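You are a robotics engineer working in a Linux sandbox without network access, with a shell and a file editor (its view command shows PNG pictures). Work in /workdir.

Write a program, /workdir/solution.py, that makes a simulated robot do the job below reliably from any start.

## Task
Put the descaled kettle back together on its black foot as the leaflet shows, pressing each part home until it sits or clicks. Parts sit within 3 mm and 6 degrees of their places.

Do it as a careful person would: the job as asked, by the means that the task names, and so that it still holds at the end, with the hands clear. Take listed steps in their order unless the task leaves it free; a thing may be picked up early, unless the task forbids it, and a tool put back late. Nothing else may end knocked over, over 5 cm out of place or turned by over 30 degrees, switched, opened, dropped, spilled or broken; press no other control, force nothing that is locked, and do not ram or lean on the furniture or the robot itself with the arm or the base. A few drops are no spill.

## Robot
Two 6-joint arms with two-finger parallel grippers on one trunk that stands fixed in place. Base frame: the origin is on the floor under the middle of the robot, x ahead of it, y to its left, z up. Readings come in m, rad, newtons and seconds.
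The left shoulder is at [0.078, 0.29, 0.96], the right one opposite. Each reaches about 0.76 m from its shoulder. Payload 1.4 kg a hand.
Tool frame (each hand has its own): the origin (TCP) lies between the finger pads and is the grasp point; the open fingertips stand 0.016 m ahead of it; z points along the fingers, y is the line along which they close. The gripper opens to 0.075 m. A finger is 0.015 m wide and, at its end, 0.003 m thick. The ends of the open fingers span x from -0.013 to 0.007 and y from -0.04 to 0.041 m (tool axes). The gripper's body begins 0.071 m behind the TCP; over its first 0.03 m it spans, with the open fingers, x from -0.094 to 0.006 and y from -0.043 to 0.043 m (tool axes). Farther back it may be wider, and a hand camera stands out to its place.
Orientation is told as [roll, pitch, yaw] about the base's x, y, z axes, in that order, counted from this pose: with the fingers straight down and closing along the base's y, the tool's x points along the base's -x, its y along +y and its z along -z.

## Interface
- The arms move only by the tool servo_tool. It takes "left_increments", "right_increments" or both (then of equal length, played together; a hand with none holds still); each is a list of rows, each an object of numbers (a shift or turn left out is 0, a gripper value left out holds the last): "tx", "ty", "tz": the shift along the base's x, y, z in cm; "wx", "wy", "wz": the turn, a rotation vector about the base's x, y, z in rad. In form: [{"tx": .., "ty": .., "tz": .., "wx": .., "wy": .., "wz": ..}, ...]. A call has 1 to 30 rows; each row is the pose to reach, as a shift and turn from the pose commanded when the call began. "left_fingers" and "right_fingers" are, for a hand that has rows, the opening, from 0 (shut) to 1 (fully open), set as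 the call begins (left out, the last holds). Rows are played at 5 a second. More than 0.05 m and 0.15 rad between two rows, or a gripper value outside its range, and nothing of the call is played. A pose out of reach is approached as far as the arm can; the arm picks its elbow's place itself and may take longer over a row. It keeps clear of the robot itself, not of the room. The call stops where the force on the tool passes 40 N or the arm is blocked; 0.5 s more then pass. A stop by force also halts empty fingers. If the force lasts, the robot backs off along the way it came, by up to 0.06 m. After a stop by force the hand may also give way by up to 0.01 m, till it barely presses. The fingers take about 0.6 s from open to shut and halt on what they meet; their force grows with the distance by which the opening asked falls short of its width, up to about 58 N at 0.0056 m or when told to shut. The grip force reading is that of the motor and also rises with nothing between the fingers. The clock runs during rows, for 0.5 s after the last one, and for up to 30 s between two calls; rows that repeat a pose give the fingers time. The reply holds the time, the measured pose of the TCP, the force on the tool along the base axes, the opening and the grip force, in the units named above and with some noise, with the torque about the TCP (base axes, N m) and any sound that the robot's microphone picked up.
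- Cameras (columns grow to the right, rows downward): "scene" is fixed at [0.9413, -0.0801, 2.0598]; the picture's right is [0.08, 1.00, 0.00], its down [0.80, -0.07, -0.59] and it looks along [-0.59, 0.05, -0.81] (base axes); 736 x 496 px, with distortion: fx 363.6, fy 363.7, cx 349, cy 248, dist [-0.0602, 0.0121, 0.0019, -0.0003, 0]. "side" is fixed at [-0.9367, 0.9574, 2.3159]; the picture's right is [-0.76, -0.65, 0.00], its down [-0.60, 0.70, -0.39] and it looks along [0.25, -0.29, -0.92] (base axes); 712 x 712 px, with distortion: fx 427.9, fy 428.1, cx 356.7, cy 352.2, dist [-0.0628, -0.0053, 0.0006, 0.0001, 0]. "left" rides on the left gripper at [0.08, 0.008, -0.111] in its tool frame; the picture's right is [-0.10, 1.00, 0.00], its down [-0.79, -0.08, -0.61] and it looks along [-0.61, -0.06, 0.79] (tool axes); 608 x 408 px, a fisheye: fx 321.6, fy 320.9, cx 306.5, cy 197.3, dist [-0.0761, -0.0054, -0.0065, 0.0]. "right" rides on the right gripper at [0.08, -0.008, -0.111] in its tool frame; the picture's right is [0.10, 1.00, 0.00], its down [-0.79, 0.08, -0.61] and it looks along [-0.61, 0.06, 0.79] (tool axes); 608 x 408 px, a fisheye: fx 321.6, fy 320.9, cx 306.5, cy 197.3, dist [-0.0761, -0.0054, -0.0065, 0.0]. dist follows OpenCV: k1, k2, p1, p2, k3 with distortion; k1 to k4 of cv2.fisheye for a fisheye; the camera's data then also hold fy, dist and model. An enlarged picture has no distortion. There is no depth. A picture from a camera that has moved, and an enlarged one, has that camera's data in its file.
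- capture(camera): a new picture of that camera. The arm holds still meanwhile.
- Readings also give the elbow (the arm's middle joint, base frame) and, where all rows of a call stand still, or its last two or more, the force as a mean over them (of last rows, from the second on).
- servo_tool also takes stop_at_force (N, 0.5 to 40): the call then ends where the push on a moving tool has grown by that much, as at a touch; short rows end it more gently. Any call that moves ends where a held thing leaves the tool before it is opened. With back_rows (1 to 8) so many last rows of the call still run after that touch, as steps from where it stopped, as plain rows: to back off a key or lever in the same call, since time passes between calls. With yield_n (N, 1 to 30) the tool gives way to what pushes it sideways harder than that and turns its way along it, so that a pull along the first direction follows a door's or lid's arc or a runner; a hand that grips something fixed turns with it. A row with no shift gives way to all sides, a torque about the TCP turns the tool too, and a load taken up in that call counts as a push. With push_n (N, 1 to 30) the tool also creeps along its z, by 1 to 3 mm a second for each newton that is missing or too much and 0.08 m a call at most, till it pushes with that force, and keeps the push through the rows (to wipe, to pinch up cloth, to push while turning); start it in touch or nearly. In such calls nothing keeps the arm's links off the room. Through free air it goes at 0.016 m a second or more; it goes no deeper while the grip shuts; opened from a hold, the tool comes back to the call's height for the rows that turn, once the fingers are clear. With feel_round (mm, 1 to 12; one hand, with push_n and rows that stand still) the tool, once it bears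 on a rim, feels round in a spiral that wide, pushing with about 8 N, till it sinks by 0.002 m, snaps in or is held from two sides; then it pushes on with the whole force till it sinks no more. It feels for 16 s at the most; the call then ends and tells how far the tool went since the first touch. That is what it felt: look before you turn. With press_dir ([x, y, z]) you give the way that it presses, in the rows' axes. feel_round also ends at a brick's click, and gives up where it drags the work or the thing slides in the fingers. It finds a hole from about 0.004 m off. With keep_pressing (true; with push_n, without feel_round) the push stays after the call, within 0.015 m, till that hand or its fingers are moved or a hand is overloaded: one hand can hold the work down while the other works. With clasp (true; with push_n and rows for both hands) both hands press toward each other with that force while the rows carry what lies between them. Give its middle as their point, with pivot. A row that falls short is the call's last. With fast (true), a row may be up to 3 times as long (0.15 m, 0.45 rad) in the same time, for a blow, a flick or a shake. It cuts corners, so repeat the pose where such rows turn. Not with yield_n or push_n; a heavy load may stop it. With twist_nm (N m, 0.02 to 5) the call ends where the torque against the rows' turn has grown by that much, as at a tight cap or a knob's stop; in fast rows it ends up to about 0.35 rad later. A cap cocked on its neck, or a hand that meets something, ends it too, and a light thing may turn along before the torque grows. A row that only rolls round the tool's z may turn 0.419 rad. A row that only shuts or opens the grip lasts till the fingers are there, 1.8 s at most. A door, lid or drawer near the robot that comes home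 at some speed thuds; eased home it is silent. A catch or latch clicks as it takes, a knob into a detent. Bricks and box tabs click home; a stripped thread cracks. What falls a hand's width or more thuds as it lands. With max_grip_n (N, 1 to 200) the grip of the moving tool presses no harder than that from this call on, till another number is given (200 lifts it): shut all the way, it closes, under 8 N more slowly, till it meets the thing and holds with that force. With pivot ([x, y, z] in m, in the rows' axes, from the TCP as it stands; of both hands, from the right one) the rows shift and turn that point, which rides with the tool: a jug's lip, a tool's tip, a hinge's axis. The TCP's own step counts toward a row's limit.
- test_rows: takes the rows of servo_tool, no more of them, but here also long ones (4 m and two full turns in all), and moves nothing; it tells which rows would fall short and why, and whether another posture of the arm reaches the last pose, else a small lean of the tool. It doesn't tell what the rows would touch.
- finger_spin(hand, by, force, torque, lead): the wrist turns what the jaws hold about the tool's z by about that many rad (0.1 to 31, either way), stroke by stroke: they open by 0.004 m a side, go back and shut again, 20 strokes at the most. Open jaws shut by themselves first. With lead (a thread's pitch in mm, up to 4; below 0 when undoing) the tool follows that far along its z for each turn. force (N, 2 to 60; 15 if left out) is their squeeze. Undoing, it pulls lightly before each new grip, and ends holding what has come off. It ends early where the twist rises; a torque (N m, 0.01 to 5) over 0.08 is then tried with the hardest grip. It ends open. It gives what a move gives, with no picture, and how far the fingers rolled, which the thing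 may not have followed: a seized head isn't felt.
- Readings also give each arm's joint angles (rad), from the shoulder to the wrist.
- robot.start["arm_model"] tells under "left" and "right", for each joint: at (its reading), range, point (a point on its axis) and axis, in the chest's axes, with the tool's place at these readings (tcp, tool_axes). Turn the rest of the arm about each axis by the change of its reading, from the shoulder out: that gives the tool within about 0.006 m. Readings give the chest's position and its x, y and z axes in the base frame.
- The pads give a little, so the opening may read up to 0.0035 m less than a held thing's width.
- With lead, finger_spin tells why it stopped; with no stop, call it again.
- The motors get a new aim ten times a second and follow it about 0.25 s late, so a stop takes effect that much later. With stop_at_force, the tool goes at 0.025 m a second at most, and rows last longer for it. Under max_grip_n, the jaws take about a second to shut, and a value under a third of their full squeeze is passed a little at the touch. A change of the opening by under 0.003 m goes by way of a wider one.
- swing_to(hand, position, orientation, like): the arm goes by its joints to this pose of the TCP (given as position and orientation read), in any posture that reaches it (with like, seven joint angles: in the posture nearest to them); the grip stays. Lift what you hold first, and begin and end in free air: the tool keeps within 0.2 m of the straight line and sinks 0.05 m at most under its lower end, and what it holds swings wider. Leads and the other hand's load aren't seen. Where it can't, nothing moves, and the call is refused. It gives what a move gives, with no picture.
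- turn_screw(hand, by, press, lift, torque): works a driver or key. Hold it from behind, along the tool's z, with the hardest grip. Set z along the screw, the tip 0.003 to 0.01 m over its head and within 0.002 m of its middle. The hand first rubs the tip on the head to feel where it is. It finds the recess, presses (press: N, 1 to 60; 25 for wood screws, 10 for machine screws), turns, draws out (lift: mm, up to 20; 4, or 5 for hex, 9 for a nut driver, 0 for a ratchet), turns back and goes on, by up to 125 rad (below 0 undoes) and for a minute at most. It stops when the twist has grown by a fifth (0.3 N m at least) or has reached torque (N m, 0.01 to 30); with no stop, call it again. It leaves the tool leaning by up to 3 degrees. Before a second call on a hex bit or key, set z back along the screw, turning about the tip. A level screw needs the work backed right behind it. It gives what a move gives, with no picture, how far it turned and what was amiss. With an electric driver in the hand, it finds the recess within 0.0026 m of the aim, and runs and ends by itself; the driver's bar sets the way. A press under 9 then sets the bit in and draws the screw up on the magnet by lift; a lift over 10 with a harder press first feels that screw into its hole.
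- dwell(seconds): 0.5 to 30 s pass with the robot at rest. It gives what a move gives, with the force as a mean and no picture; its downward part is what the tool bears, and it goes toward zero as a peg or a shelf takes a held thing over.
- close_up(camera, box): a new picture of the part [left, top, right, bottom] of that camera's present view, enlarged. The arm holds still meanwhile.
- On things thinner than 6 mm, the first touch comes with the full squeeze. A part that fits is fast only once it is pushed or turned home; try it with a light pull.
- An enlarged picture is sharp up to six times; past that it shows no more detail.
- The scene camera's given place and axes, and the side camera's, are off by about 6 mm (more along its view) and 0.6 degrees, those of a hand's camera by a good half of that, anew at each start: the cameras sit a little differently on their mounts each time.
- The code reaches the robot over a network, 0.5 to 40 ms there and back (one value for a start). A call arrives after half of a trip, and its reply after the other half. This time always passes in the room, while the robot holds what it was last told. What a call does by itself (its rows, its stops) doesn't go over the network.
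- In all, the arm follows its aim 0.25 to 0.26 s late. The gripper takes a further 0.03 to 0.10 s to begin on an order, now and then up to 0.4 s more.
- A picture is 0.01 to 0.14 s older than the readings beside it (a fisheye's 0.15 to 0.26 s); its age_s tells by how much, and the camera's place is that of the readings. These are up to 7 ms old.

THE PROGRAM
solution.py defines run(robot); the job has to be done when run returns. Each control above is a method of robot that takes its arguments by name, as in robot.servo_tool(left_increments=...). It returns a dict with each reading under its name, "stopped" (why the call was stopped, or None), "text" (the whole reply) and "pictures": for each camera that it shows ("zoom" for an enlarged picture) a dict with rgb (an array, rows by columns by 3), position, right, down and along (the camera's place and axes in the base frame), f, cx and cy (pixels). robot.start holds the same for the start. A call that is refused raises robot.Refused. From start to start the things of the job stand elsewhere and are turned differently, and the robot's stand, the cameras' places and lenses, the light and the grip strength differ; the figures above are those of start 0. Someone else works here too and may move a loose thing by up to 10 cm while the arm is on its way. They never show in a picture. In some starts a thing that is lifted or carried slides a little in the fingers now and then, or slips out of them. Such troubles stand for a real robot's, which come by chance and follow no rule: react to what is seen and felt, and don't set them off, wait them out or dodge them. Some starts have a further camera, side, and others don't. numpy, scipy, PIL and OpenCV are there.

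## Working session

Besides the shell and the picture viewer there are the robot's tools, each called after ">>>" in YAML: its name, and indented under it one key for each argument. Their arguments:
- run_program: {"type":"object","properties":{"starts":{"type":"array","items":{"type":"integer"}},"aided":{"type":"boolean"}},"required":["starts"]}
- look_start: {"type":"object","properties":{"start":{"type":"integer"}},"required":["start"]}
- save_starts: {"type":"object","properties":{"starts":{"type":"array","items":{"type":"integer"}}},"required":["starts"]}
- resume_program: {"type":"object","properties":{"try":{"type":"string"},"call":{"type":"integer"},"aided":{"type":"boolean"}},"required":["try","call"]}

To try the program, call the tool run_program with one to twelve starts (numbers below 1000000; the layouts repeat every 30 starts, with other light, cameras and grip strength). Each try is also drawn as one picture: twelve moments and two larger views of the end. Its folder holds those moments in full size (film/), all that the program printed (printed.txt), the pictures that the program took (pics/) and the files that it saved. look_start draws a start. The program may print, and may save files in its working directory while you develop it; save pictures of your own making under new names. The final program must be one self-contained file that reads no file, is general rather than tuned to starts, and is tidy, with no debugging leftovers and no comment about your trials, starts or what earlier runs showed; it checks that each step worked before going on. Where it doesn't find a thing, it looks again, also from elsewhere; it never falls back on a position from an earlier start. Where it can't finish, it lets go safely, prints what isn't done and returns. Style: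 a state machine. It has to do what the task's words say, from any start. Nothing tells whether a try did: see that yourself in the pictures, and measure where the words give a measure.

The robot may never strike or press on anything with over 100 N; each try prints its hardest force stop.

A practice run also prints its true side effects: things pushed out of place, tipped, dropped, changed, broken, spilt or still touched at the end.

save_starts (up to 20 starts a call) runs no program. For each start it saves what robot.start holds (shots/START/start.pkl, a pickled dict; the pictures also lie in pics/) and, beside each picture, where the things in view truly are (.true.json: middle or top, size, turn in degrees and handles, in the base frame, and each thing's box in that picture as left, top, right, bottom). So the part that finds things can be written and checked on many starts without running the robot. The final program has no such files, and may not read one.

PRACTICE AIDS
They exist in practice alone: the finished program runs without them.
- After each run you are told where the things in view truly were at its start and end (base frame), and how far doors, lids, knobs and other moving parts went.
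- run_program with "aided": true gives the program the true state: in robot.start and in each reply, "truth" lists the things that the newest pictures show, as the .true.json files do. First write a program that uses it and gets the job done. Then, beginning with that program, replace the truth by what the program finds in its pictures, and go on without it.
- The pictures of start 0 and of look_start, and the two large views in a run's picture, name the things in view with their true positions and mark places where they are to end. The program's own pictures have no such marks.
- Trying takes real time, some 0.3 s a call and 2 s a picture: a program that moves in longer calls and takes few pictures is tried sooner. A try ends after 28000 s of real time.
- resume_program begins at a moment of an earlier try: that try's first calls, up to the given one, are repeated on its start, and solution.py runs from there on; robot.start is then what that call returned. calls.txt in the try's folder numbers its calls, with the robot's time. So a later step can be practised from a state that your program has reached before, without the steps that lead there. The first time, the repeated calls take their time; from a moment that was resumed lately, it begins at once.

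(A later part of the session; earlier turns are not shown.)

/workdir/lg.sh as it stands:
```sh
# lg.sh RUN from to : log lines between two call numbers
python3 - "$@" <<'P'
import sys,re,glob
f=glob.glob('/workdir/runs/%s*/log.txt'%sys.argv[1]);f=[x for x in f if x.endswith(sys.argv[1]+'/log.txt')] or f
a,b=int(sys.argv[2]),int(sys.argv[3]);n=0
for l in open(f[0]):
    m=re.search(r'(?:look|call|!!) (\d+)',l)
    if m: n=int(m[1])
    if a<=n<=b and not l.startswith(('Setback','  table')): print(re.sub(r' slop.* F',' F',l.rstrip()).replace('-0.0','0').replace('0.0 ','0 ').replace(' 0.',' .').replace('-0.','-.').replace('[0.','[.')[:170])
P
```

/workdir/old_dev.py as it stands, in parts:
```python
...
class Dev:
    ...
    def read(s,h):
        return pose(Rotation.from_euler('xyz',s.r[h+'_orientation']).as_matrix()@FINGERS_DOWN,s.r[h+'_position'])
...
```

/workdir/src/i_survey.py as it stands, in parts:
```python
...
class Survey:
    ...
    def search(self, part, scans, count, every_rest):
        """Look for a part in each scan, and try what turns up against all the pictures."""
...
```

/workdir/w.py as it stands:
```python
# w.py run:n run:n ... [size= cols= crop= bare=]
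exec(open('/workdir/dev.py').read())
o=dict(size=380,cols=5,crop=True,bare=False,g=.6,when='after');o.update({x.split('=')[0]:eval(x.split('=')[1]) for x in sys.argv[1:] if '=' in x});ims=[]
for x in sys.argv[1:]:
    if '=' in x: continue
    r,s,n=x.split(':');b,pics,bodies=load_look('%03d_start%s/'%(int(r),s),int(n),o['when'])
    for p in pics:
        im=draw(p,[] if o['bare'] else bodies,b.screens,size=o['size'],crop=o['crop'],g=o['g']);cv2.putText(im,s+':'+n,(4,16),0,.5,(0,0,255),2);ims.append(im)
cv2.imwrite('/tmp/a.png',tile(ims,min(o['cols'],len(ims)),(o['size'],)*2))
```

```bash
cd /workdir; cat dev.py; cat ed.py; sed -n '/^class Kind/,/^def make_kinds/p' src/f_*.py
```

```text
import os
os.environ.setdefault('OPENBLAS_NUM_THREADS','1');os.environ.setdefault('OMP_NUM_THREADS','1')
import sys,pickle,time,glob,json
for f in sorted(glob.glob('/workdir/src/[a-w]_*.py')): exec(compile(open(f).read(),f,'exec'))
sys.path.insert(0,'/workdir')
from tools import tile,gam,truth,plot
np.set_printoptions(precision=2,suppress=True,linewidth=200)
NAMES={'kettle foot':'foot','control block':'block','heating plate':'plate','seal ring':'seal','limescale filter':'filter','steam pipe':'pipe','water gauge':'gauge','thermostat':'thermostat','steel jug':'jug','kettle handle':'handle','switch block':'switch','pilot lens':'lens','rocker cap':'cap','dished lid':'lid','lid knob':'knob'}
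def draw(pic,bodies,screens=(),g=0.6,crop=True,size=480,flip=True):
    im=gam(pic.levels[0][:,:,::-1],g);bodies=[b for b in bodies if pic.faces(b)]
    P_,_,w=outline_of(pic,bodies,list(screens),3) if bodies else (np.zeros((0,3)),0,[]);u=pic.pixels(P_)
    lo,hi=(np.maximum(u.min(0)-20,0).astype(int),np.minimum(u.max(0)+20,pic.lens.size).astype(int)) if crop and len(u) else (np.zeros(2,int),pic.lens.size)
    im=im[lo[1]:hi[1],lo[0]:hi[0]];k=size/max(im.shape[:2]);im=cv2.resize(im,None,fx=k,fy=k,interpolation=cv2.INTER_CUBIC)
    for (x,y),ww in zip((u-lo+.5)*k-.5,w):
        x,y=int(round(x)),int(round(y))
        if 0<=y<im.shape[0] and 0<=x<im.shape[1]: im[y,x]=(0,255,0) if ww==1 else (255,255,0)
    return np.ascontiguousarray(im[::-1,::-1]) if flip else im
def bench_of(s):
    class R: start=pickle.load(open(f'/workdir/shots/{s}/start.pkl','rb'))
    b=Bench(R);S=pickle.load(open(f'/workdir/runs/009_start{s}/state.pkl','rb'))
    for B,T in zip(b.boards,S['boards']): B.local=T
    for p in b.parts: p.local=S['parts'][p.name];p.known=True
    for a,e,m in zip(b.arms,S['errors'],S['mounts']): a.errors=e;a.camera.local=m;a.q=a.parked;a.flange.local=a.pose_at(a.q)
    return b
def mv(m):
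    if not m: return 'NONE'
    t=lambda s:s and '%.0f/%.0f'%(math.acos(np.clip(-s.tool[2,2],-1,1))/DEG,(s.opening-m.grasp.width)*500)
    return '%s%.1f[%s %s]'%(m.arm.name[0],m.cost,t(m.source),t(m.target))
def dimfit(V,makers,groups,reaches=(2,1.5,1,.7,.5),fixed=(),sig=1.5,spacing=4):
    """V: dict of dims; makers: {key: fn()->Shape}; groups: list of dict(items=[(picture,body,screens)], free=[frames], priors); body.key names its maker."""
    names=[k for k in V if k not in fixed];x0=np.array([V[k] for k in names],float);K=len(names)
    for g in groups: g.setdefault('priors',[f.local for f in g['free']])
    def assign(S):
        for g in groups:
            for _,b,scr in g['items']:
                for x in [b]+list(scr):
                    if getattr(x,'key',None) in S: x.shape=S[x.key]
    for reach in reaches:
        S={};DC={}
        for key,mk in makers.items():
            s0=S[key]=mk();ds=[]
            for k in names:
                for e in (1e-4,-1e-4):
                    V[k]+=e;s=mk();V[k]-=e
                    if len(s.core)==len(s0.core) and np.abs(s.core-s0.core).max()<1e-5: ds.append(((s.core-s0.core)/e,(s.rounding-s0.rounding)/e));break
                else: ds.append((0*s0.core,0*s0.rounding))
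            DC[key]=np.array([d[0] for d in ds]),np.array([d[1] for d in ds])
        assign(S)
        for g in groups: g['m']=[m for m in (Match(p,b,sc,reach*MM,spacing) for p,b,sc in g['items'] if p.faces(b)) if m.count]
        for slack in (.6,.45,.3,.2,.15):
            H0=np.eye(K)/sig**2;g0=(np.array([V[k] for k in names])-x0)/sig**2;back=[]
            for g in groups:
                F=g['free'];n=K+6*len(F);H=np.zeros((n,n));r=np.zeros(n)
                H[K:,K:]=np.linalg.inv(linalg.block_diag(*[f.covariance for f in F]));r[K:]=H[K:,K:]@np.concatenate([offset(p,f.local) for p,f in zip(g['priors'],F)])
                for m in g['m']:
                    pts,gr,res,w=m.pulls(slack);J=np.zeros((m.count,n));b=m.body;T=b.T
                    if getattr(b,'key',None) in DC:
                        out=b.shape.contour(carry(inv(T),m.picture.eye),m.index)[1];dc,dr=DC[b.key]
                        J[:,:K]=((dc[:,m.index]+dr[:,m.index,None]*out)*(gr@T[:3,:3])).sum(2).T
                    for j,f in enumerate(F):
                        sg=(f in b.line())-(f in m.picture.frame.line())
                        if sg: J[:,K+6*j:K+6*j+6]=sg*levers(f,pts,gr)
                    H+=(J.T*w)@J;r+=J.T@(w*res)
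                Hi=np.linalg.inv(H[K:,K:]);H0+=H[:K,:K]-H[:K,K:]@Hi@H[K:,:K];g0+=r[:K]-H[:K,K:]@Hi@r[K:];back.append((Hi,H[K:,:K],r[K:]))
            st=-np.linalg.solve(H0,g0)
            for k,d in zip(names,st): V[k]+=float(d)
            for key,s in S.items(): s.core=s.core+np.tensordot(st,DC[key][0],1);s.rounding=s.rounding+st@DC[key][1]
            for g,(Hi,B,r) in zip(groups,back):
                d=-Hi@(r+B@st)
                for j,f in enumerate(g['free']): f.local=nudged(f.local,d[6*j:6*j+6])
    sd=np.sqrt(np.diag(np.linalg.inv(H0)))
    print(', '.join('%s=%.2f%s'%(k,V[k],'?' if s>.4 else '') for k,s in zip(names,sd)),'|',' '.join('%.0f'%(100*score([m for m in g['m'] if getattr(m.body,'key',None) in S])) for g in groups))
    assign({k:mk() for k,mk in makers.items()})
_src=open('/workdir/src/y_dev.py').read();exec(_src[_src.index('def frames_of'):_src.index('def save')])
_K={};_mk=make_kinds
def make_kinds():
    if not _K: _K.update(_mk())
    return _K
def rundir(run): return '/workdir/runs/'+run
def bench_at(run,call=None,st=None):
    class R: start=pickle.load(open(rundir(run)+'/start.pkl','rb'))
    b=Bench(R);restore(b,st or pickle.load(open(rundir(run)+f'/state_{call}.pkl','rb'))[0]);b.P={p.name:p for p in b.parts};b.robot=None
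    for a in b.arms: a.robot=None
    return b
def load_look(run,n,when='after'):
    D=pickle.load(open(rundir(run)+'/look_%04d.pkl'%n,'rb'));b=bench_at(run,st=D[when]);pics=[]
    for name,j,l in D['pics']:
        a=[a for a in b.arms if a.name==name][0];d=dict(rgb=cv2.imdecode(j,1),f=l['focal'][0],fy=l['focal'][1],cx=l['centre'][0],cy=l['centre'][1],model=l['model'],dist=l['dist'])
        pics.append(Picture(d,a.camera,a.white))
    b.truth=D['truth']
    return b,pics,[b.P.get(k,b.rack) for k in D['bodies']]
def show(run,ns,cols=4,size=450,when='after',crop=False,bare=False):
    ims=[]
    for n in ns:
        b,pics,bodies=load_look(run,n,when)
        for p in pics:
            im=draw(p,[] if bare else bodies,b.screens,size=size,crop=crop);cv2.putText(im,str(n),(4,16),0,.5,(0,0,255),2);ims.append(im)
    cv2.imwrite('/tmp/a.png',tile(ims,min(cols,len(ims)),(size,size)))
def replay(run,n):
    b,pics,bodies=load_look(run,n,'before');arms=[]
    for p in pics:
        a=[a for a in b.arms if a.camera is p.frame][0];a.picture=lambda pts=None,p=p:p;arms.append(a)
    return b,arms,pics,bodies
def f1(v): return '['+' '.join('%.1f'%x for x in v)+']'
def why(room,q,riders,far=.05):
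    centres, radii = room.arm.balls(q, riders)
    large = np.flatnonzero((radii > 0.012) | (np.arange(len(radii)) % 6 == 0))
    apart = np.linalg.norm(centres[..., large, None, :] - room.centres, axis=-1) - room.radii - radii[large, None]
    apart[..., large >= len(riders), room.movers:] = far
    i,j=np.unravel_index(apart.argmin(),apart.shape)
    slab = np.linalg.norm(np.maximum(centres[..., ::2] - np.multiply(STAND, MM), 0), axis=-1) - radii - 0.01
    return 'gap %.1f apart %.1f (own %d/%d other %d/%d) slab %.1f'%(room.gaps(centres,radii,far)/MM,apart.min()/MM,large[i],len(riders),j,room.movers,slab.min()/MM)
def overview_at(run,call):
    from PIL import Image
    more=pickle.load(open(rundir(run)+f'/state_{call}.pkl','rb'))[1];tiles=[]
    for f in sorted(glob.glob(rundir(run)+'/pics/0[01]*_zoom.json')):
        d=json.load(open(f));d['rgb']=np.array(Image.open(f[:-4]+'png').convert('RGB'));tiles.append(d)
    pic=Picture(stitch(tiles),Frame(more['scene']),np.ones(3));pic.white=table_colour([pic]);return pic
def sub(f,a,b,n=1):
    import glob
    f=glob.glob('/workdir/src/%s_*.py'%f)[0]
    s=open(f).read(); assert s.count(a)==n,(f,a,s.count(a)); open(f,'w').write(s.replace(a,b))
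def between(f,a,z,b):
    import glob
    f=glob.glob('/workdir/src/%s_*.py'%f)[0]
    s=open(f).read(); assert s.count(a)==1,(f,a,s.count(a)); i=s.index(a); j=s.index(z,i+1) if z else len(s); open(f,'w').write(s[:i]+b+s[j:])
class Kind:
    """What is known of a sort of part.

    turns: how many turns about its z look alike; entry: mm from first touch to its seat;
    pinches: where it can be held; spots: where it can be pressed; drops: mm above its seat
    at which it may be let go to slide home; paint: the colour that gives it away; twins: turns
    (degrees) after which only details tell it from what it was; askew: the tilt (degrees) that it goes in with;
    catch: about what push (N) makes it click, if it does.
    """

    ROUND = 24
    PADS = (((0, 11), 0.5), ((-1, 7), 0.1), ((-2, 2), 0.0), ((-6, 7), 0.8), ((2.5, 12), 1.1), ((-3.5, 12), 1.0),
            ((0, 13.7), 1.6), ((4.2, 13.7), 2.4))

    def __init__(self, shape, paint, turns, entry, pinches, spots, drops=(0, 2, 4), steepest=180, pads=PADS, usual=np.s_[:1],
                 weight=0.2, approach=0, reversible=False, twins=(), askew=1.2, catch=0):
        self.shape, self.paint, self.turns, self.entry, self.askew, self.catch = shape, paint, turns, entry * MM, askew, catch
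        self.weight, self.centre, self.approach = weight, shape.skin.mean(0), max(approach, entry + 12) * MM
        self.inside = max(0.7 * entry, entry - 4) * MM
        self.spots, self.drops = np.array(spots, float) * MM, np.array(drops) * MM
        self.spins = np.array([upright(yaw=2 * math.pi * k / turns) for k in range(turns)])
        self.flips = [np.eye(4)] + [turned(np.eye(4), EX * math.pi, shape.middle)] * reversible
        self.twins = [turned(np.eye(4), np.multiply(twin, DEG), shape.middle * EZ) for twin in twins]
        self._take_grasps([grasp for pinch in pinches for grasp in self._grasps(pinch, steepest, pads)])
        self.tree, self.girth = cKDTree(shape.skin), np.median(np.ptp(shape.skin, axis=0)) / 2
        self.rests = self._rests()
        self.name, self.usual_rests = None, self.rests[usual]
        angles = [self._tipping_angle(rest) / DEG for rest in self.rests]
        self.steady_rests = [(rest, (20 / angle) ** 2) for rest, angle in zip(self.rests, angles)
                             if angle > (8.5 if np.abs(rest[2, :3]).max() > 0.99 else 13.5)]

    def _grasps(self, pinch, steepest, pads):
        for side in (1, -1)[:1 if self.turns > 1 and not any(pinch.point[:2]) and not pinch.axis[2] else 2]:
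            for lean in (np.add.outer((-180, -90, 0, 90), (10, 20, 27, 33, 38, 45, 52, 57, 63, 70, 80, 90))).ravel():
                y = side * pinch.axis
                z = rot(y * lean * DEG) @ (EX if pinch.axis[2] else -EZ)
                R = np.array([np.cross(y, z), y, z]).T
                for (across, ahead), penalty in pads if abs(lean) <= steepest else ():
                    point = np.multiply(pinch.point, MM)
                    yield Grasp(pose(R, point - R @ (across, 0, ahead) * MM), point, pinch.width * MM, pinch.penalty + penalty)

    def yaws(self, rest, step):
        """The headings, some degrees apart, in which a rest looks different."""
        return np.arange(0, 360 / (self.turns if abs(rest[2, 2]) > 0.99 else 1), step) * DEG

    def variants(self, T):
        """The poses that look like T; a round part's first one has its x level."""
        if self.turns == self.ROUND and abs(T[2, 2]) < 0.999:
            T = T @ upright(yaw=math.atan2(-T[2, 0], T[2, 1]))
        return np.concatenate([T @ flip @ self.spins for flip in self.flips])

    def nearest(self, T, other):
        """T, turned about its z so that it looks the same and is nearest to another pose."""
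        R = T[:3, :3].T @ other[:3, :3]
        yaw, pitch = math.atan2(R[1, 0] - R[0, 1], R[0, 0] + R[1, 1]), 2 * math.pi / self.turns
        return T @ upright(yaw=yaw if self.turns == self.ROUND else round(yaw / pitch) * pitch)

    def _take_grasps(self, grasps):
        self.grasps = grasps
        self.tools, _, self.widths, self.penalties = map(np.array, zip(*grasps))

    def with_holds(self, spurned, present):
        """The same kind, with the present grasp if there is one, and wary of grasps like some that have failed."""
        kind = copy.copy(self)
        kind._take_grasps(self.grasps + [present] * bool(present))
        unlike = np.linalg.norm((kind.tools - np.reshape(spurned, (-1, 1, 4, 4))) * (1, 1, 1, 150), axis=(2, 3))
        kind.wariness = 0.4 * np.exp(-unlike ** 2).sum(0)
        kind.penalties += kind.wariness
        return kind

    def tipping_into(self, rest):
        """Poses with a side of the part level, from which it tips into a rest by itself."""
        for side in (EX, EY, -EX, -EY) if self.turns < self.ROUND else [unit(rest[2, :3] * (1, 1, 0))]:
            if 0.8 < rest[2, :3] @ side < 0.95:
                T = turned(rest, swing(rest[:3, :3] @ side, EZ), carry(rest, self.centre))
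                yield shifted(T, -EZ * carry(T, self.shape.skin)[:, 2].min())

    def _tipping_angle(self, rest):
        points = carry(rest, np.vstack([self.shape.skin, self.shape.core])) - carry(rest, self.centre)
        depth = -points[:, 2].min()
        base = points[points[:, 2] < 0.6 * MM - depth] @ spokes(np.arange(16) * math.pi / 8).T
        return math.atan2(base.max(0).min(), depth)

    def _rests(self):
        """The ways it can lie on a level top at z = 0, standing first and then the steadiest."""
        shape = self.shape
        points = np.vstack([shape.skin, shape.core + shape.facing * shape.rounding[:, None]])
        planes = ConvexHull(points - self.centre).equations
        planes = planes[np.argsort(-planes[:, 3])]
        downs = []
        for down, height in zip(planes[:, :3], -planes[:, 3]):
            if all((self.spins[:, :3, :3] @ other @ down).max() < 0.95 for other in downs):
                if (planes[:, :3] @ down * height + planes[:, 3]).max() < 1e-6:
                    downs.append(down)
        rotations = [rot(swing(down, -EZ)) for down in sorted(downs, key=lambda down: down[2] > -0.99)]
        return [pose(R, -np.r_[(R @ shape.middle)[:2], (points @ R[2]).min()]) for R in rotations]


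def make_kinds():
```

```bash
cd /workdir; sh lg.sh 028_start31 740 900 | cut -c1-150 | head -130
```

```text
  look 741 g0/3 .80 .79 .61 .41 held d [.2 0 1.7] [0 .2 -.1] MISS [-1.3 -1.0 21.5] [-1.0 .2 -.7] F -1.4
  look 751 g0/3 .81 .78 .58 .40 held d [-.3 .1 .3] [-.1 -.1 -.1] MISS [1.8 1.6 16.7] [.3 -.2 -.5] F .0
  look 761 g0/3 .82 .78 .59 .39 held d [-.1 0 .2] [0 0 0] MISS [.7 1.1 15.0] [-.1 .3 -.4] F .8
  look 764 g0/3 .82 .79 .57 .39 held d [0 0 0] [0 0 .0] MISS [.3 .6 14.0] [-.4 .4 0] F .8
  look 774 g0/3 .82 .78 .58 .38 held d [0 0 .1] [0 .1 .0] MISS [-.2 .1 14.4] [-.4 .4 -.3] F -.3
  bear 0: Fz 2.3 short [1.0 -.3 5.8]
  look 777 g0/3 .82 .81 .55 .39 held d [0 0 .0] [0 0 .0] MISS [1.2 .3 8.0] [.1 -.6 .2] F 2.3
   [778] heard: snap, pop
  rub: Fz 3.9 short [.3 .9 -7.0]
  look 780 g0/3 .83 .83 .47 .38 held d [0 -.1 .1] [.1 .1 .1] MISS [.3 -.2 .2] [-.4 0 -.6] F 3.9
  bear 0: Fz -.2 short [.5 -.5 -1.6]
== PRESS switch block  call 783  t 1418 cpu 162 MB 289
  look 785 g0/4 .87 .85 .50 .23 free d [.1 -.1 -.6] [-.3 .1 -.5] MISS [.1 0 .3] [-.2 -.2 -.5] F -1.1
  look 787 g0/4 .88 .54 .34 .28 free d [-.1 -.3 .5] [-.3 .3 .2] MISS [.3 -.2 .8] [-.5 -.3 -.1] F .8
  look 787 g0/5 .88 .54 .34 .28 free d [-.1 -.3 .5] [-.3 .3 .2] MISS [.3 -.2 .8] [-.5 -.3 -.1] F .8
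  bear 4: Fz 5.9 short [0 .7 .2]
  look 792 g0/4 .90 .59 .35 .30 free d [0 -.3 .4] [-.3 .2 .1] MISS [.5 -.3 1.3] [-.5 -.3 .1] F -2.3
  bear 6: Fz 10.2 short [2.1 4.9 -1.8]
  look 796 g0/4 .90 .51 .33 .30 free d [-.1 -.3 .1] [-.2 .3 -.2] MISS [.5 -.3 1.4] [-.6 -.2 -.2] F -1.9
  look 798 g0/2 .79 .14 free d [0 0 .0] [0 0 .0] MISS [-.3 .9 0] [.3 .2 -.3] F .4
  bear 8: Fz 10.8 short [-1.1 1.0 -1.6]
   [803] left hand out of reach, approached as far as the arm can: row 21 (row 21: the arm would meet the other arm; short by .007 m and .035 rad)
!! 804 the left arm is hindered by the other < press run <genexpr> _press <genexpr> _poke hover reach travel sweep follow follow _play
== RECOVER switch block  call 804  t 1459 cpu 168 MB 289
== CHOOSE switch block  call 808  t 1476 cpu 168 MB 289
== PRESS switch block  call 808  t 1476 cpu 168 MB 289
  look 810 g0/4 .89 .80 .35 .32 free d [.1 .6 -.3] [.3 -.2 -.5] MISS [-.3 .2 1.0] [0 .1 -.6] F -.9
  bear 4: Fz 7.1 short [-.3 .3 .2]
  look 815 g0/4 .89 .79 .35 .33 free d [0 .3 .2] [.2 .1 -.4] MISS [-.5 .2 1.2] [0 .3 -.7] F -1.8
  bear 6: Fz 10 short [-1.4 -.1 -.3]
  look 819 g0/4 .87 .75 .34 .33 free d [-.1 .4 .2] [.1 0 -.1] MISS [-.6 .2 1.4] [0 .2 -.5] F -1.7
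  look 822 g0/2 .45 .05 free d [0 0 .0] [0 0 .0] MISS [.5 .4 .2] [0 -.1 .2] F -1.1
  bear 8: Fz 15.5 short [.9 -.1 .8]
  look 827 g0/4 .90 .79 .42 .33 free d [0 0 -.7] [.3 .1 -.3] MISS [-.3 .1 .7] [.1 .4 -.6] F -1.4
  bear 10: Fz 13.4 short [-1.0 1.0 -2.2]
  look 833 g0/4 .91 .83 .41 .32 free d [0 .1 0] [.2 .1 -.3] MISS [-.3 .1 .7] [0 .4 -.6] F -2.1
  bear 13: Fz 13.5 short [-.5 .6 -2.3]
  look 840 g0/4 .90 .79 .41 .32 free d [0 .1 0] [.2 .1 -.3] MISS [-.3 .1 .7] [0 .4 -.6] F -.7
== CHOOSE rocker cap  call 841  t 1553 cpu 174 MB 289
== MEND rocker cap  call 841  t 1553 cpu 174 MB 289
  look 844 g0/4 .11 .59 .06 free d [0 0 -.2] [.1 .5 .0] MISS [.3 -.2 -.2] [-.6 .3 -.1] F 2.3
  look 844 g0/5 .11 .59 .06 free d [0 0 -.2] [.1 .5 .0] MISS [.3 -.2 -.2] [-.6 .3 -.1] F 2.3
!! 844 the foot is not where it was thought to be < mend run <genexpr> _press _pinch _see see
== RECOVER rocker cap  call 844  t 1564 cpu 176 MB 289
  look 849 g0/2 .71 .93 .78 .60 free d [0 0 .0] [0 0 .0] F -2.1
  look 849 g0/2 .53 .17 .41 .81 free d [0 0 .0] [0 0 .0] MISS [.2 .4 .1] [0 -.1 .1] F -2.1
  look 849 g0/6 .53 .17 .41 .81 free d [0 0 .0] [0 0 .0] MISS [.2 .4 .1] [0 -.1 .1] F -2.1
== CHOOSE rocker cap  call 855  t 1597 cpu 180 MB 289
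== MEND rocker cap  call 855  t 1597 cpu 180 MB 289
  look 857 g3/4 .77 .09 free d [-.2 -.1 -.4] [-.2 .2 .0] MISS [.1 -.1 -.3] [-.3 -.1 .1] F -.6
  look 857 g3/5 .77 .09 free d [-.2 -.1 -.4] [-.2 .2 .0] MISS [.1 -.1 -.3] [-.3 -.1 .1] F -.6
  bear 8: Fz 12.9 short [-.6 1.1 -1.3]
  look 862 g0/4 .76 .09 free d [-.1 0 0] [-.2 .1 0] MISS [0 -.1 -.3] [-.3 -.2 .0] F -2.0
  look 864 g0/4 .81 .35 free d [-.3 .4 .4] [0 0 .1] MISS [-.5 -.2 .1] [-.2 -.1 .2] F 1.5
  look 864 g0/5 .81 .35 free d [-.3 .4 .4] [0 0 .1] MISS [-.5 -.2 .1] [-.2 -.1 .2] F 1.5
  bear 8: Fz 12.0 short [-.5 2.6 -1.7]
  look 868 g0/4 .81 .36 free d [-.2 .3 .2] [-.1 -.1 -.1] MISS [-.6 -.2 .3] [0 -.2 -.1] F -2.3
  look 870 g0/4 .77 .08 free d [0 -.2 -1.0] [.1 .1 .0] MISS [-.1 -.1 -.6] [-.1 0 .0] F -1.5
  look 870 g0/5 .77 .08 free d [0 -.2 -1.0] [.1 .1 .0] MISS [-.1 -.1 -.6] [-.1 0 .0] F -1.5
  bear 10: Fz 13.2 short [-.6 1.2 -2.1]
  look 874 g0/4 .77 .08 free d [-.2 0 1.0] [-.2 0 .0] MISS [-.1 -.3 .4] [-.1 -.1 .0] F -4.0
  look 876 g0/4 .81 .35 free d [-.2 .5 -.1] [-.1 0 .1] MISS [-.6 -.2 .3] [-.1 -.1 .1] F -.9
  look 876 g0/5 .81 .35 free d [-.2 .5 -.1] [-.1 0 .1] MISS [-.6 -.2 .3] [-.1 -.1 .1] F -.9
  bear 10: Fz 15.4 short [-1.0 1.6 -2.2]
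  look 880 g0/4 .81 .36 free d [-.3 .3 .4] [-.1 -.2 0] MISS [-.7 -.3 .7] [.1 -.2 .0] F -2.9
== CHOOSE rocker cap  call 880  t 1648 cpu 186 MB 289
== MEND rocker cap  call 880  t 1648 cpu 186 MB 289
  look 882 g0/4 .80 .72 .46 .07 free d [0 .1 -.1] [0 0 -.2] MISS [-.2 0 .6] [0 .2 -.5] F -.6
  bear 4: Fz 6.3 short [-1.8 -1.2 -1.1]
  look 886 g0/4 .80 .66 .41 .08 free d [0 .1 .1] [-.1 -.3 -.2] MISS [-.2 0 .7] [.2 -.1 -.5] F -1.3
  bear 6: Fz 10 short [-.8 -.9 -1.2]
  look 890 g0/4 .81 .60 .41 .08 free d [-.1 .1 .1] [0 -.1 -.2] MISS [-.3 0 .8] [.2 -.1 -.4] F -2.1
== CHOOSE rocker cap  call 890  t 1666 cpu 188 MB 289
== MEND rocker cap  call 890  t 1666 cpu 188 MB 289
  look 892 g0/4 .12 .41 .07 free d [0 0 -.4] [0 .1 .3] MISS [.1 -.1 -.5] [-.2 .2 .2] F -.5
  look 892 g0/5 .12 .41 .07 free d [0 0 -.4] [0 .1 .3] MISS [.1 -.1 -.5] [-.2 .2 .2] F -.5
!! 892 the foot is not where it was thought to be < mend run <genexpr> _press _pinch _see see
== RECOVER rocker cap  call 892  t 1671 cpu 190 MB 289
  look 897 g0/2 .71 .92 .77 .82 free d [0 0 .0] [0 0 .0] F -2.2
  look 897 g0/2 .56 .13 .54 .84 free d [0 0 .0] [0 0 .0] MISS [0 .1 -.2] [-.2 .1 -.2] F -2.2
  look 897 g0/6 .56 .13 .54 .84 free d [0 0 .0] [0 0 .0] MISS [0 .1 -.2] [-.2 .1 -.2] F -2.2
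```

```bash
cd /workdir; grep -n "heard" runs/028_start31/log.txt; grep -n "^778\b\|^ *778 " runs/028_start31/calls.txt | cut -c1-600; grep -n "heard" src/g_*.py src/y_dev.py; grep -h "heard" runs/02[2-8]*/log.txt | sed 's/.*heard/heard/' | sort | uniq -c; python3 w.py 28:31:844 28:31:892 28:36:957 28:31:780 cols=3
```

```text
79:   [235] heard: snap
102:   [283] heard: snap
158:   [409] heard: snap
282:   [714] heard: snap
301:   [778] heard: snap, pop
496:   [1114] heard: snap, pop
498:   [1115] heard: snap
549:   [1228] heard: snap
586:   [1302] heard: snap
609:   [1350] heard: snap
778:778 1411.0 s servo_tool
src/g_arm.py:79:        self.robot, self.name, self.heard = robot, name, Counter()
src/g_arm.py:98:        for sounds in re.findall("heard: (.*)", reply["text"]):
src/g_arm.py:99:            self.heard.update(re.findall("[a-z]+", sounds))
src/y_dev.py:15:            if k != 'servo_tool' and 'heard' in o['text']: print('   [%d] %s (%s)' % (s.n, re.findall('heard.*', o['text'])[0], k))
src/y_dev.py:19:                if extra not in SEEN or o['stopped'] or 'heard' in extra or 'reach' in extra: print('   [%d] %s' % (s.n, extra[:300]))
     22 heard: pop
      1 heard: pop, snap
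    270 heard: snap
      3 heard: snap | stops so far: 1, the hardest at 40 N
     12 heard: snap, pop
      1 heard: snap, pop, pop
      1 heard: thud
      1 heard: thud, thud
```

View /tmp/a.png

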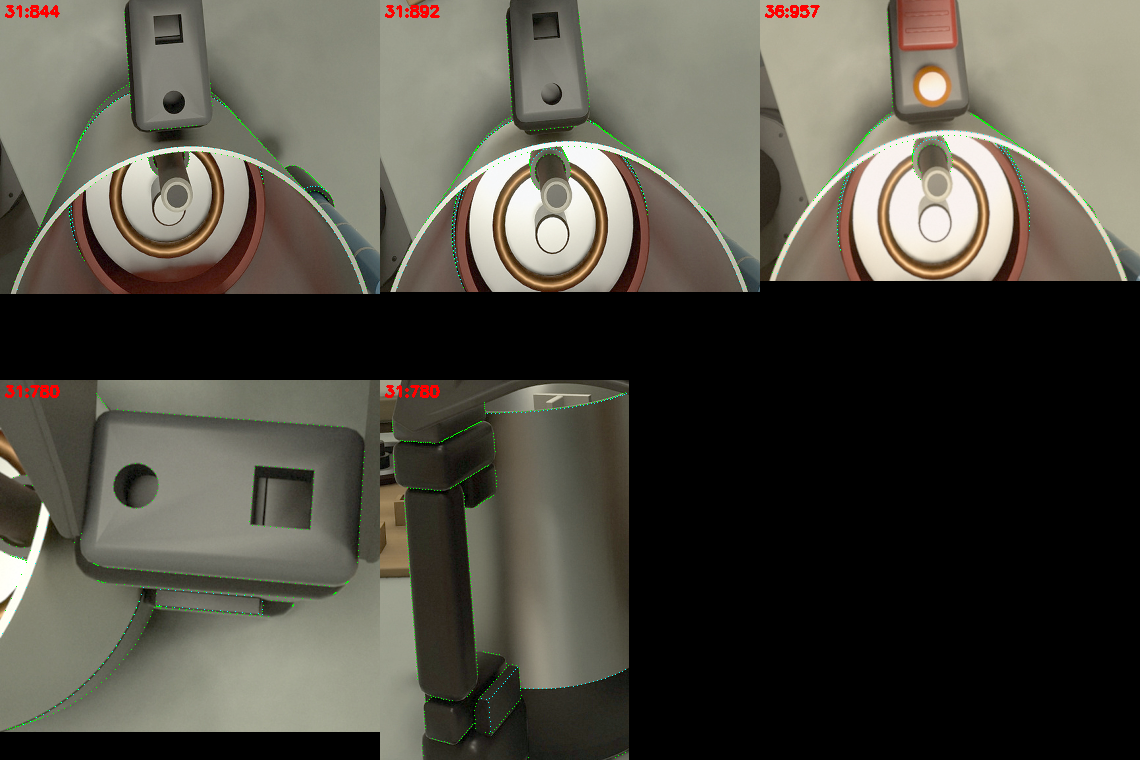

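```bash
cd /workdir; cat > pops.py <<'E'
import glob,re,sys
for f in sorted(glob.glob('runs/0[2-9]*/log.txt')):
    if int(f[5:8])<int(sys.argv[1]): continue
    st='';ev=[];L=open(f).read().split('\n')
    for i,l in enumerate(L):
        if l.startswith('=='): st=' '.join(l.split('  call')[0].split()[1::][::2] if 0 else [l.split()[1],l.split('  call')[0].split()[-1]])
        if 'heard' in l:
            nx=next((x for x in L[i+1:i+3] if x.startswith(('  bear','  rub'))),'')
            ev.append((re.search(r'\[(\d+)\]',l)[1],re.search('heard: ([a-z, ]*)',l)[1].replace(' ',''),st,' '.join(nx.split()[:4]).replace('short','').replace('Fz ','')))
    out=[];show=0
    for e in ev:
        if 'pop' in e[1]: show=3
        if show: out.append('%s %s(%s;%s)'%e);show-=1
    if out: print(f[5:-8],'net',sum(e[1].count('snap')-e[1].count('pop') for e in ev),' | '.join(out))
E
python3 pops.py 24; sed -n '/def bear/,/def picture/p' src/g_*.py; grep -n "catch=" src/f_*.py | cut -c1-260
```

```text
024_start0 net 1 330 pop(PUT_IN handle;)
024_start2 net 2 353 snap,pop(PUT_IN block;) | 371 pop(PUT_IN block;) | 374 snap(PUT_IN block;)
024_start6 net 1 199 pop(PUT_IN jug;) | 208 snap(PRESS jug;bear 8: 12.5)
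025_start11 net 4 545 snap,pop,pop(PRESS cap;bear 7: 9.9) | 546 snap(PRESS cap;bear 10: 13.7) | 550 pop(PRESS cap;) | 555 snap(PRESS cap;bear 12: 16.2) | 556 pop(PRESS cap;) | 564 snap(PRESS cap;) | 591 snap(MEND lens;bear 6: 7.6)
025_start17 net 7 352 pop(PRESS cap;bear 12: 16.6) | 371 snap(MEND cap;bear 4: 6.3) | 388 snap(PRESS cap;bear 7: 12.2)
026_start10 net 9 776 pop(PUT_IN block;) | 783 snap(PRESS block;bear 4: 3.6) | 855 snap(PRESS cap;bear 7: 9.7)
026_start12 net 9 777 pop(PUT_IN lens;rub: 1.8 ) | 792 snap(PRESS lens;bear 4: 5.0) | 866 snap(MEND lid;bear 8: 11.4)
026_start13 net 9 718 snap,pop(PRESS block;bear 4: 7.0) | 750 snap(MEND cap;bear 8: 8.3) | 814 snap,pop(PRESS cap;bear 7: 10.3) | 818 pop(PRESS cap;bear 10: 12.7) | 834 snap(MEND lens;bear 4: 7.6) | 846 snap(MEND lens;bear 6: 9.8)
026_start15 net 9 773 snap,pop(PUT_IN block;bear 0: 2.0) | 816 snap(MEND cap;bear 4: 8.1) | 871 snap(PRESS cap;bear 7: 9.3)
026_start17 net 9 401 pop(PUT_IN pipe;bear 0: 1.9) | 404 snap(PUT_IN pipe;bear 3: 7.7) | 579 snap(PRESS handle;bear 4: 4.0)
028_start30 net 9 566 snap,pop(PRESS handle;bear 4: 6.4) | 579 snap(MEND block;bear 8: 8.0) | 635 snap(PRESS block;bear 4: 5.7)
028_start31 net 8 778 snap,pop(PUT_IN block;rub: 3.9 ) | 1114 snap,pop(PRESS cap;bear 7: 8.2) | 1115 snap(PRESS cap;) | 1228 snap(PRESS lens;bear 4: 5.6)
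028_start36 net 9 322 pop(PUT_IN thermostat;bear 0: -0.9) | 333 snap(PRESS thermostat;bear 7: 10.2) | 438 snap(PUT_IN jug;bear 6: 4.0) | 629 pop(PUT_IN filter;) | 639 snap(PRESS filter;bear 7: 9.4) | 747 snap(PRESS handle;bear 4: 7.3) | 906 pop(PUT_IN lens;rub: 1.0 ) | 919 snap(PRESS lens;bear 4: 7.4) | 923 pop(PRESS lens;bear 6: 8.6) | 974 snap(MEND lid;bear 8: 10.3) | 1013 snap(MEND lid;bear 7: 4.6)
028_start37 net 9 183 pop(PUT_IN thermostat;bear 0: -0.2) | 193 snap(PRESS thermostat;bear 7: 10.4) | 232 snap(PUT_IN thermostat;bear 3: 1.6) | 660 pop(PUT_IN block;bear 0: 0.1) | 702 snap(MEND cap;bear 4: 7.4) | 757 snap(PRESS cap;bear 7: 11.1) | 885 pop(PUT_IN knob;bear 0: -2.5) | 916 snap(MEND MEND;bear 8: 9.8)
028_start38 net 9 633 snap,pop(PRESS handle;bear 4: 5.7) | 643 snap(MEND block;bear 8: 12.2) | 705 snap(PRESS block;bear 4: 6.9)
    def bear(self, T, force, point, pace=3 * MM):
        """Go to a pose in touch with something, pushing with a force at a point of the tool as the way ends."""
        path = self.line_to(T, pace)
        self.follow(path, leads=np.outer(np.linspace(0, 1, len(path)), self.lead(path[-1], force, point)))

    def sway(self, T, point):
        """Lean lightly on something and push to all sides in turn, so that a peg caught in the mouth of its hole slips in."""
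        path = self.line_to(T, 3 * MM)
        pushes = spokes(np.arange(20) * math.pi / 4) * np.interp(range(20), (0, 3, 16, 19), (0.7, 2, 2, 0))[:, None]
        leads = [self.lead(path[-1], push - 1.8 * EZ, point) for push in np.vstack([np.zeros((len(path), 3)), pushes])]
        self.follow(np.vstack([path, path[[-1] * len(pushes)]]), leads=np.array(leads))

    def touch_down(self, T):
        """Sink toward a pose in short steps, until the hand stays behind."""
        height = self.tool.T[2, 3] - T[2, 3]
        for rest in np.linspace(height, 0, 2 + int(height / 0.006))[1:]:
            self.follow(self.line_to(shifted(T, EZ * rest), 0.01)[-1:], leads=0.0)
            if self.tool.T[2, 3] - T[2, 3] > rest + 4 * MM:
                break

    def withdraw(self, shift):
        """Move out of touch."""
        self.follow(self.line_to(shifted(self.tool.T, shift), 6 * MM), leads=0.0)

    def settle(self, T, slack, point=(0, 0, 0)):
        """Correct, with as few joints as will do, until a point of the tool is within a slack of where a
        pose would have it: sideways and in height (mm), and in tilt and heading (degrees)."""
        slack = np.take(slack, [0, 0, 1, 2, 2, 3]) * np.repeat([MM, DEG], 3)
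        for attempt in range(8):
            miss = np.r_[carry(T, point) - carry(self.tool.T, point), gap(self.tool.T, T)[1]] / slack
            if max(norm(miss[:2]), *np.abs(miss[2:])) < 1 + 0.06 * attempt:
                break
            if norm((miss * slack)[:3]) > 5 * MM or norm((miss * slack)[3:]) > 3 * DEG:
                self.glide(T, 6 * MM)
                continue
            J = self.chain.jacobian(self.q, point) / slack[:, None]
            steps = [np.linalg.lstsq(np.vstack([J * team, 60 * np.eye(6)]), np.r_[miss, np.zeros(6)])[0] for team in self.TEAMS]
            costs = [norm(miss - J @ step) ** 2 + norm(self.UNSTEADY[team] / 1.5 / slack[0]) ** 2 for step, team in zip(steps, self.TEAMS)]
            self.follow(self.q + np.outer(eased(MM, 1), steps[np.argmin(costs)]))

    def sweep(self, corners, width=None):
        """Move by the joints through some postures, easing in and out of each."""
        pace = 0.036 if self.held else 0.044
        self.follow(np.vstack([start + np.outer(eased(self.distance(start, end), pace), end - start)
                               for start, end in zip([self.q, *corners], corners)]), width)
        if self.adrift:
            self.anchor()

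    def anchor(self):
        """Make sure of the commanded pose, from which rows count, after a row has fallen short."""
        reading = {key: self.reply[f"{self.name}_{key}"] for key in ("position", "orientation")}
        aim = self._read_pose(self.reply)
        try:
            self.note(self._call("swing_to", hand=self.name, like=self.reply[self.name + "_joint angles"], **reading))
        except self.robot.Refused:
            return
        self.aim, self.adrift = aim, False

    def set_fingers(self, width, **options):
        self._play([self.aim] * 2, width, **options)

    def picture(self, points=None):
144:                 weight=0.2, approach=0, reversible=False, twins=(), askew=1.2, catch=0):
242:                           [(0, 0, 18)], catch=7),
247:                    circle(56.2, 125), steepest=50, pads=deep, weight=2, approach=31, twins=headings, askew=0.8, catch=8),
262:                       pads=firm, usual=np.s_[:2], weight=0.6, askew=0.5, catch=4),
266:                       [(-2, 0, 21)], twins=[180 * EZ], catch=4),
270:                    [(0, 0, 17)], twins=[90 * EZ], catch=7),
272:                     [(0, 0, 19)], catch=4),
274:                    circle(35, 4), steepest=60, weight=0.6, catch=8),
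276:                     [(0, 0, 21)], twins=[180 * EX], catch=5),
```

```bash
cd /workdir; sh lg.sh 028_start33 790 880 | cut -c1-130; echo; sh lg.sh 028_start34 735 770 | cut -c1-130;  sed -n 267,273p src/f_*.py
```

```text
  look 792 g0/4 1.00 .86 .54 .50 free d [.3 .3 .2] [-.5 0 .2] MISS [-.5 .6 2.8] [-.5 -.9 .4] F -2.5
== CHOOSE pilot lens  call 793  t 1424 cpu 157 MB 290
pilot lens r2.2[33/7 33/4] pinch [ .   .  14.3] pad [-.  . 11.] from [ .64 -.27  .74] to [.41 .04 .91] rise 16 call 796
  look 799 g0/3 .87 .48 .45 .05 free d [.5 -.3 -.1] [.3 .2 0] F 1.8
  look 802 g0/2 .39 free d [.9 .1 -.3] [.6 -.2 0] F .3
  look 802 g0/7 .39 free d [.9 .1 -.3] [.6 -.2 0] F .3
  grip 10.7 force 30
  look 807 g0/3 .46 held d [-.6 .1 1.1] [-.1 -2.2 0] F -3.5
== PUT_IN pilot lens  call 807  t 1449 cpu 159 MB 290
  look 812 g0/3 .68 .89 .60 .47 held d [1.0 0 -1.3] [0 .5 .0] MISS [-2.8 -2.9 20.6] [-.2 -.3 .0] F 1.4
  look 812 g0/11 .68 .89 .60 .47 held d [1.0 0 -1.3] [0 .5 .0] MISS [-2.8 -2.9 20.6] [-.2 -.3 .0] F 1.4
  look 816 g0/3 .65 .78 .61 .44 held d [.2 0 -.7] [0 -.3 .0] MISS [1.4 -.7 11.0] [.1 .3 0] F -1.9
  look 826 g0/3 .60 .79 .60 .45 held d [.1 0 -.1] [0 -.1 0] MISS [-.5 -.2 12.7] [0 .4 0] F -1.5
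  bear 0: Fz 4.5 short [3.2 2.6 5.4]
  look 829 g0/3 .64 .73 .45 .42 held d [0 0 -.1] [-.1 -.1 .0] MISS [3.0 1.3 8.5] [.7 -.7 .0] F 4.5
  rub: Fz 2.5 short [2.0 1.7 .3]
  look 832 g1/3 .62 .75 .44 .46 held d [0 0 -.2] [0 -.3 .0] MISS [2.4 -.5 7.8] [.3 .1 0] F 2.5
  look 835 g0/3 .62 .77 .60 .47 held d [.1 0 -.1] [0 0 .0] MISS [2.6 -.4 9.2] [.1 .2 0] F -1.7
!! 836 the pilot lens does not go in < put_in put_in _enter
== RECOVER pilot lens  call 836  t 1503 cpu 169 MB 290
== CHOOSE pilot lens  call 838  t 1510 cpu 169 MB 290
pilot lens r0.5[None 31/7] pinch [-.1   3.23 21.79] pad [. . .] from [.41 .05 .93] to [.39 .15 .75] rise 22 call 838
  look 841 g0/3 .42 held d [0 0 .0] [0 0 0] F 1.3
  look 841 g0/7 .42 held d [0 0 .0] [0 0 0] F 1.3
  bear 1: Fz 4.2 short [-.8 -.5 1.1]
  look 849 g0/3 .91 .29 .00 .00 free d [2.1 .3 .3] [.1 .4 .0] F .1
== CHOOSE pilot lens  call 849  t 1538 cpu 175 MB 290
pilot lens l1.8[0/7 1/4] pinch [ .   .  14.3] pad [ .  . 11.] from [.39 .15 .75] to [.41 .05 .91] rise 18 call 852
  look 856 g0/3 .92 .13 .00 .00 free d [-.6 -.4 -.1] [.4 -.5 0] F 1.8
  look 859 g0/2 .94 free d [-.4 .2 .1] [-.1 -.5 0] F 2.4
  grip 10.7 force 30
  look 863 g0/3 .80 held d [-.3 -.1 .1] [.4 -.1 .0] F -2.3
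  look 863 g0/7 .80 held d [-.3 -.1 .1] [.4 -.1 .0] F -2.3
== PUT_IN pilot lens  call 863  t 1568 cpu 178 MB 290
  look 869 g2/3 .79 .87 .56 .59 held d [.9 .2 -1.5] [-.2 .1 -.6] MISS [.4 .7 21.4] [-.7 .1 0] F 1.6
  look 875 g0/3 .76 .82 .56 .54 held d [0 0 .1] [0 0 .0] MISS [.1 -.1 11.2] [-.2 .1 0] F -.1
  bear 0: Fz 1.1 short [.1 -.1 .6]
  look 878 g0/3 .78 .66 .60 .51 held d [-.1 0 0] [0 -.1 .1] MISS [.6 .3 3.4] [-.1 0 .0] F 1.1
  look 878 g0/11 .78 .66 .60 .51 held d [-.1 0 0] [0 -.1 .1] MISS [.6 .3 3.4] [-.1 0 .0] F 1.1
  bear 0: Fz 2.4 short [.1 .9 -.6]

  look 736 g0/3 .54 held d [-.7 .4 -.1] [-.5 -.3 .2] F -2.2
  look 736 g0/7 .54 held d [-.7 .4 -.1] [-.5 -.3 .2] F -2.2
== PUT_IN pilot lens  call 736  t 1368 cpu 153 MB 306
  look 741 g0/3 .66 .88 .59 .47 held d [1.2 -.1 -1.6] [.1 -.1 0] MISS [-1.0 -2.7 22.4] [.1 -.5 .0] F .8
  look 741 g0/11 .66 .88 .59 .47 held d [1.2 -.1 -1.6] [.1 -.1 0] MISS [-1.0 -2.7 22.4] [.1 -.5 .0] F .8
  look 751 g0/3 .62 .79 .61 .44 held d [.2 0 -.4] [0 .2 0] MISS [1.1 .5 13.5] [-.1 -.3 .0] F 1.8
  look 756 g0/3 .62 .77 .44 .44 held d [.1 -.1 -.2] [.1 0 -.1] MISS [-.1 -.3 11.5] [-.3 -.2 .0] F -.9
  bear 0: Fz 2.6 short [-.1 .9 3.5]
  look 759 g0/3 .59 .61 .66 .41 held d [0 0 .0] [0 .1 .0] MISS [-.1 .2 6.1] [.1 0 0] F 2.6
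  look 759 g0/11 .59 .61 .66 .41 held d [0 0 .0] [0 .1 .0] MISS [-.1 .2 6.1] [.1 0 0] F 2.6
  rub: Fz 3.8 short [2.4 3.0 .2]
  look 762 g0/3 .62 .66 .64 .40 held d [.1 0 -.2] [0 .1 0] MISS [.8 0 5.7] [1.2 -1.2 .0] F 3.8
  look 765 g0/3 .66 .89 .62 .43 held d [.1 0 -.1] [0 .2 .0] MISS [4.0 3.1 14.3] [.5 -.9 .0] F -1.3
!! 766 the pilot lens does not go in < put_in put_in _enter
== RECOVER pilot lens  call 766  t 1425 cpu 165 MB 306
== CHOOSE pilot lens  call 768  t 1432 cpu 165 MB 306
pilot lens r0.4[None 32/7] pinch [04  3.12 22.3 ] pad [ . -.  .] from [.41 .05 .93] to [.33 .18 .74] rise 22 call 768
  look 770 g2/3 .50 held d [-2.4 .1 3.5] [.3 -1.1 -.2] F 1.8
  look 770 g2/7 .50 held d [-2.4 .1 3.5] [.3 -1.1 -.2] F 1.8
  bear 1: Fz 3.1 short [.3 1.0 .3]
        "cap": Kind(cap_shape(), "red", 2, 8,
                    [Pinch((0, 0, 14.3), EY, 19), Pinch((0, 0, 14.3), EX, 22), Pinch((0, 0, 10), EY, 19, 0.3),
                     Pinch((0, 0, 10), EX, 22, 0.3), Pinch((0, 0, 2), EY, 8, 0.5), Pinch((0, 0, 2), EX, 8, 0.5)],
                    [(0, 0, 17)], twins=[90 * EZ], catch=7),
        "lens": Kind(lens_shape(), "orange", round_, 8, [Pinch((0, 0, 14.3), EX, 12), Pinch((0, 0, 10), EX, 12, 0.3)],
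                     [(0, 0, 19)], catch=4),
        "lid": Kind(lid_shape(), "black", round_, 8, [Pinch((0, 0, 25), EX, 14), Pinch((0, 0, 11), EX, 22, 0.3)],
```

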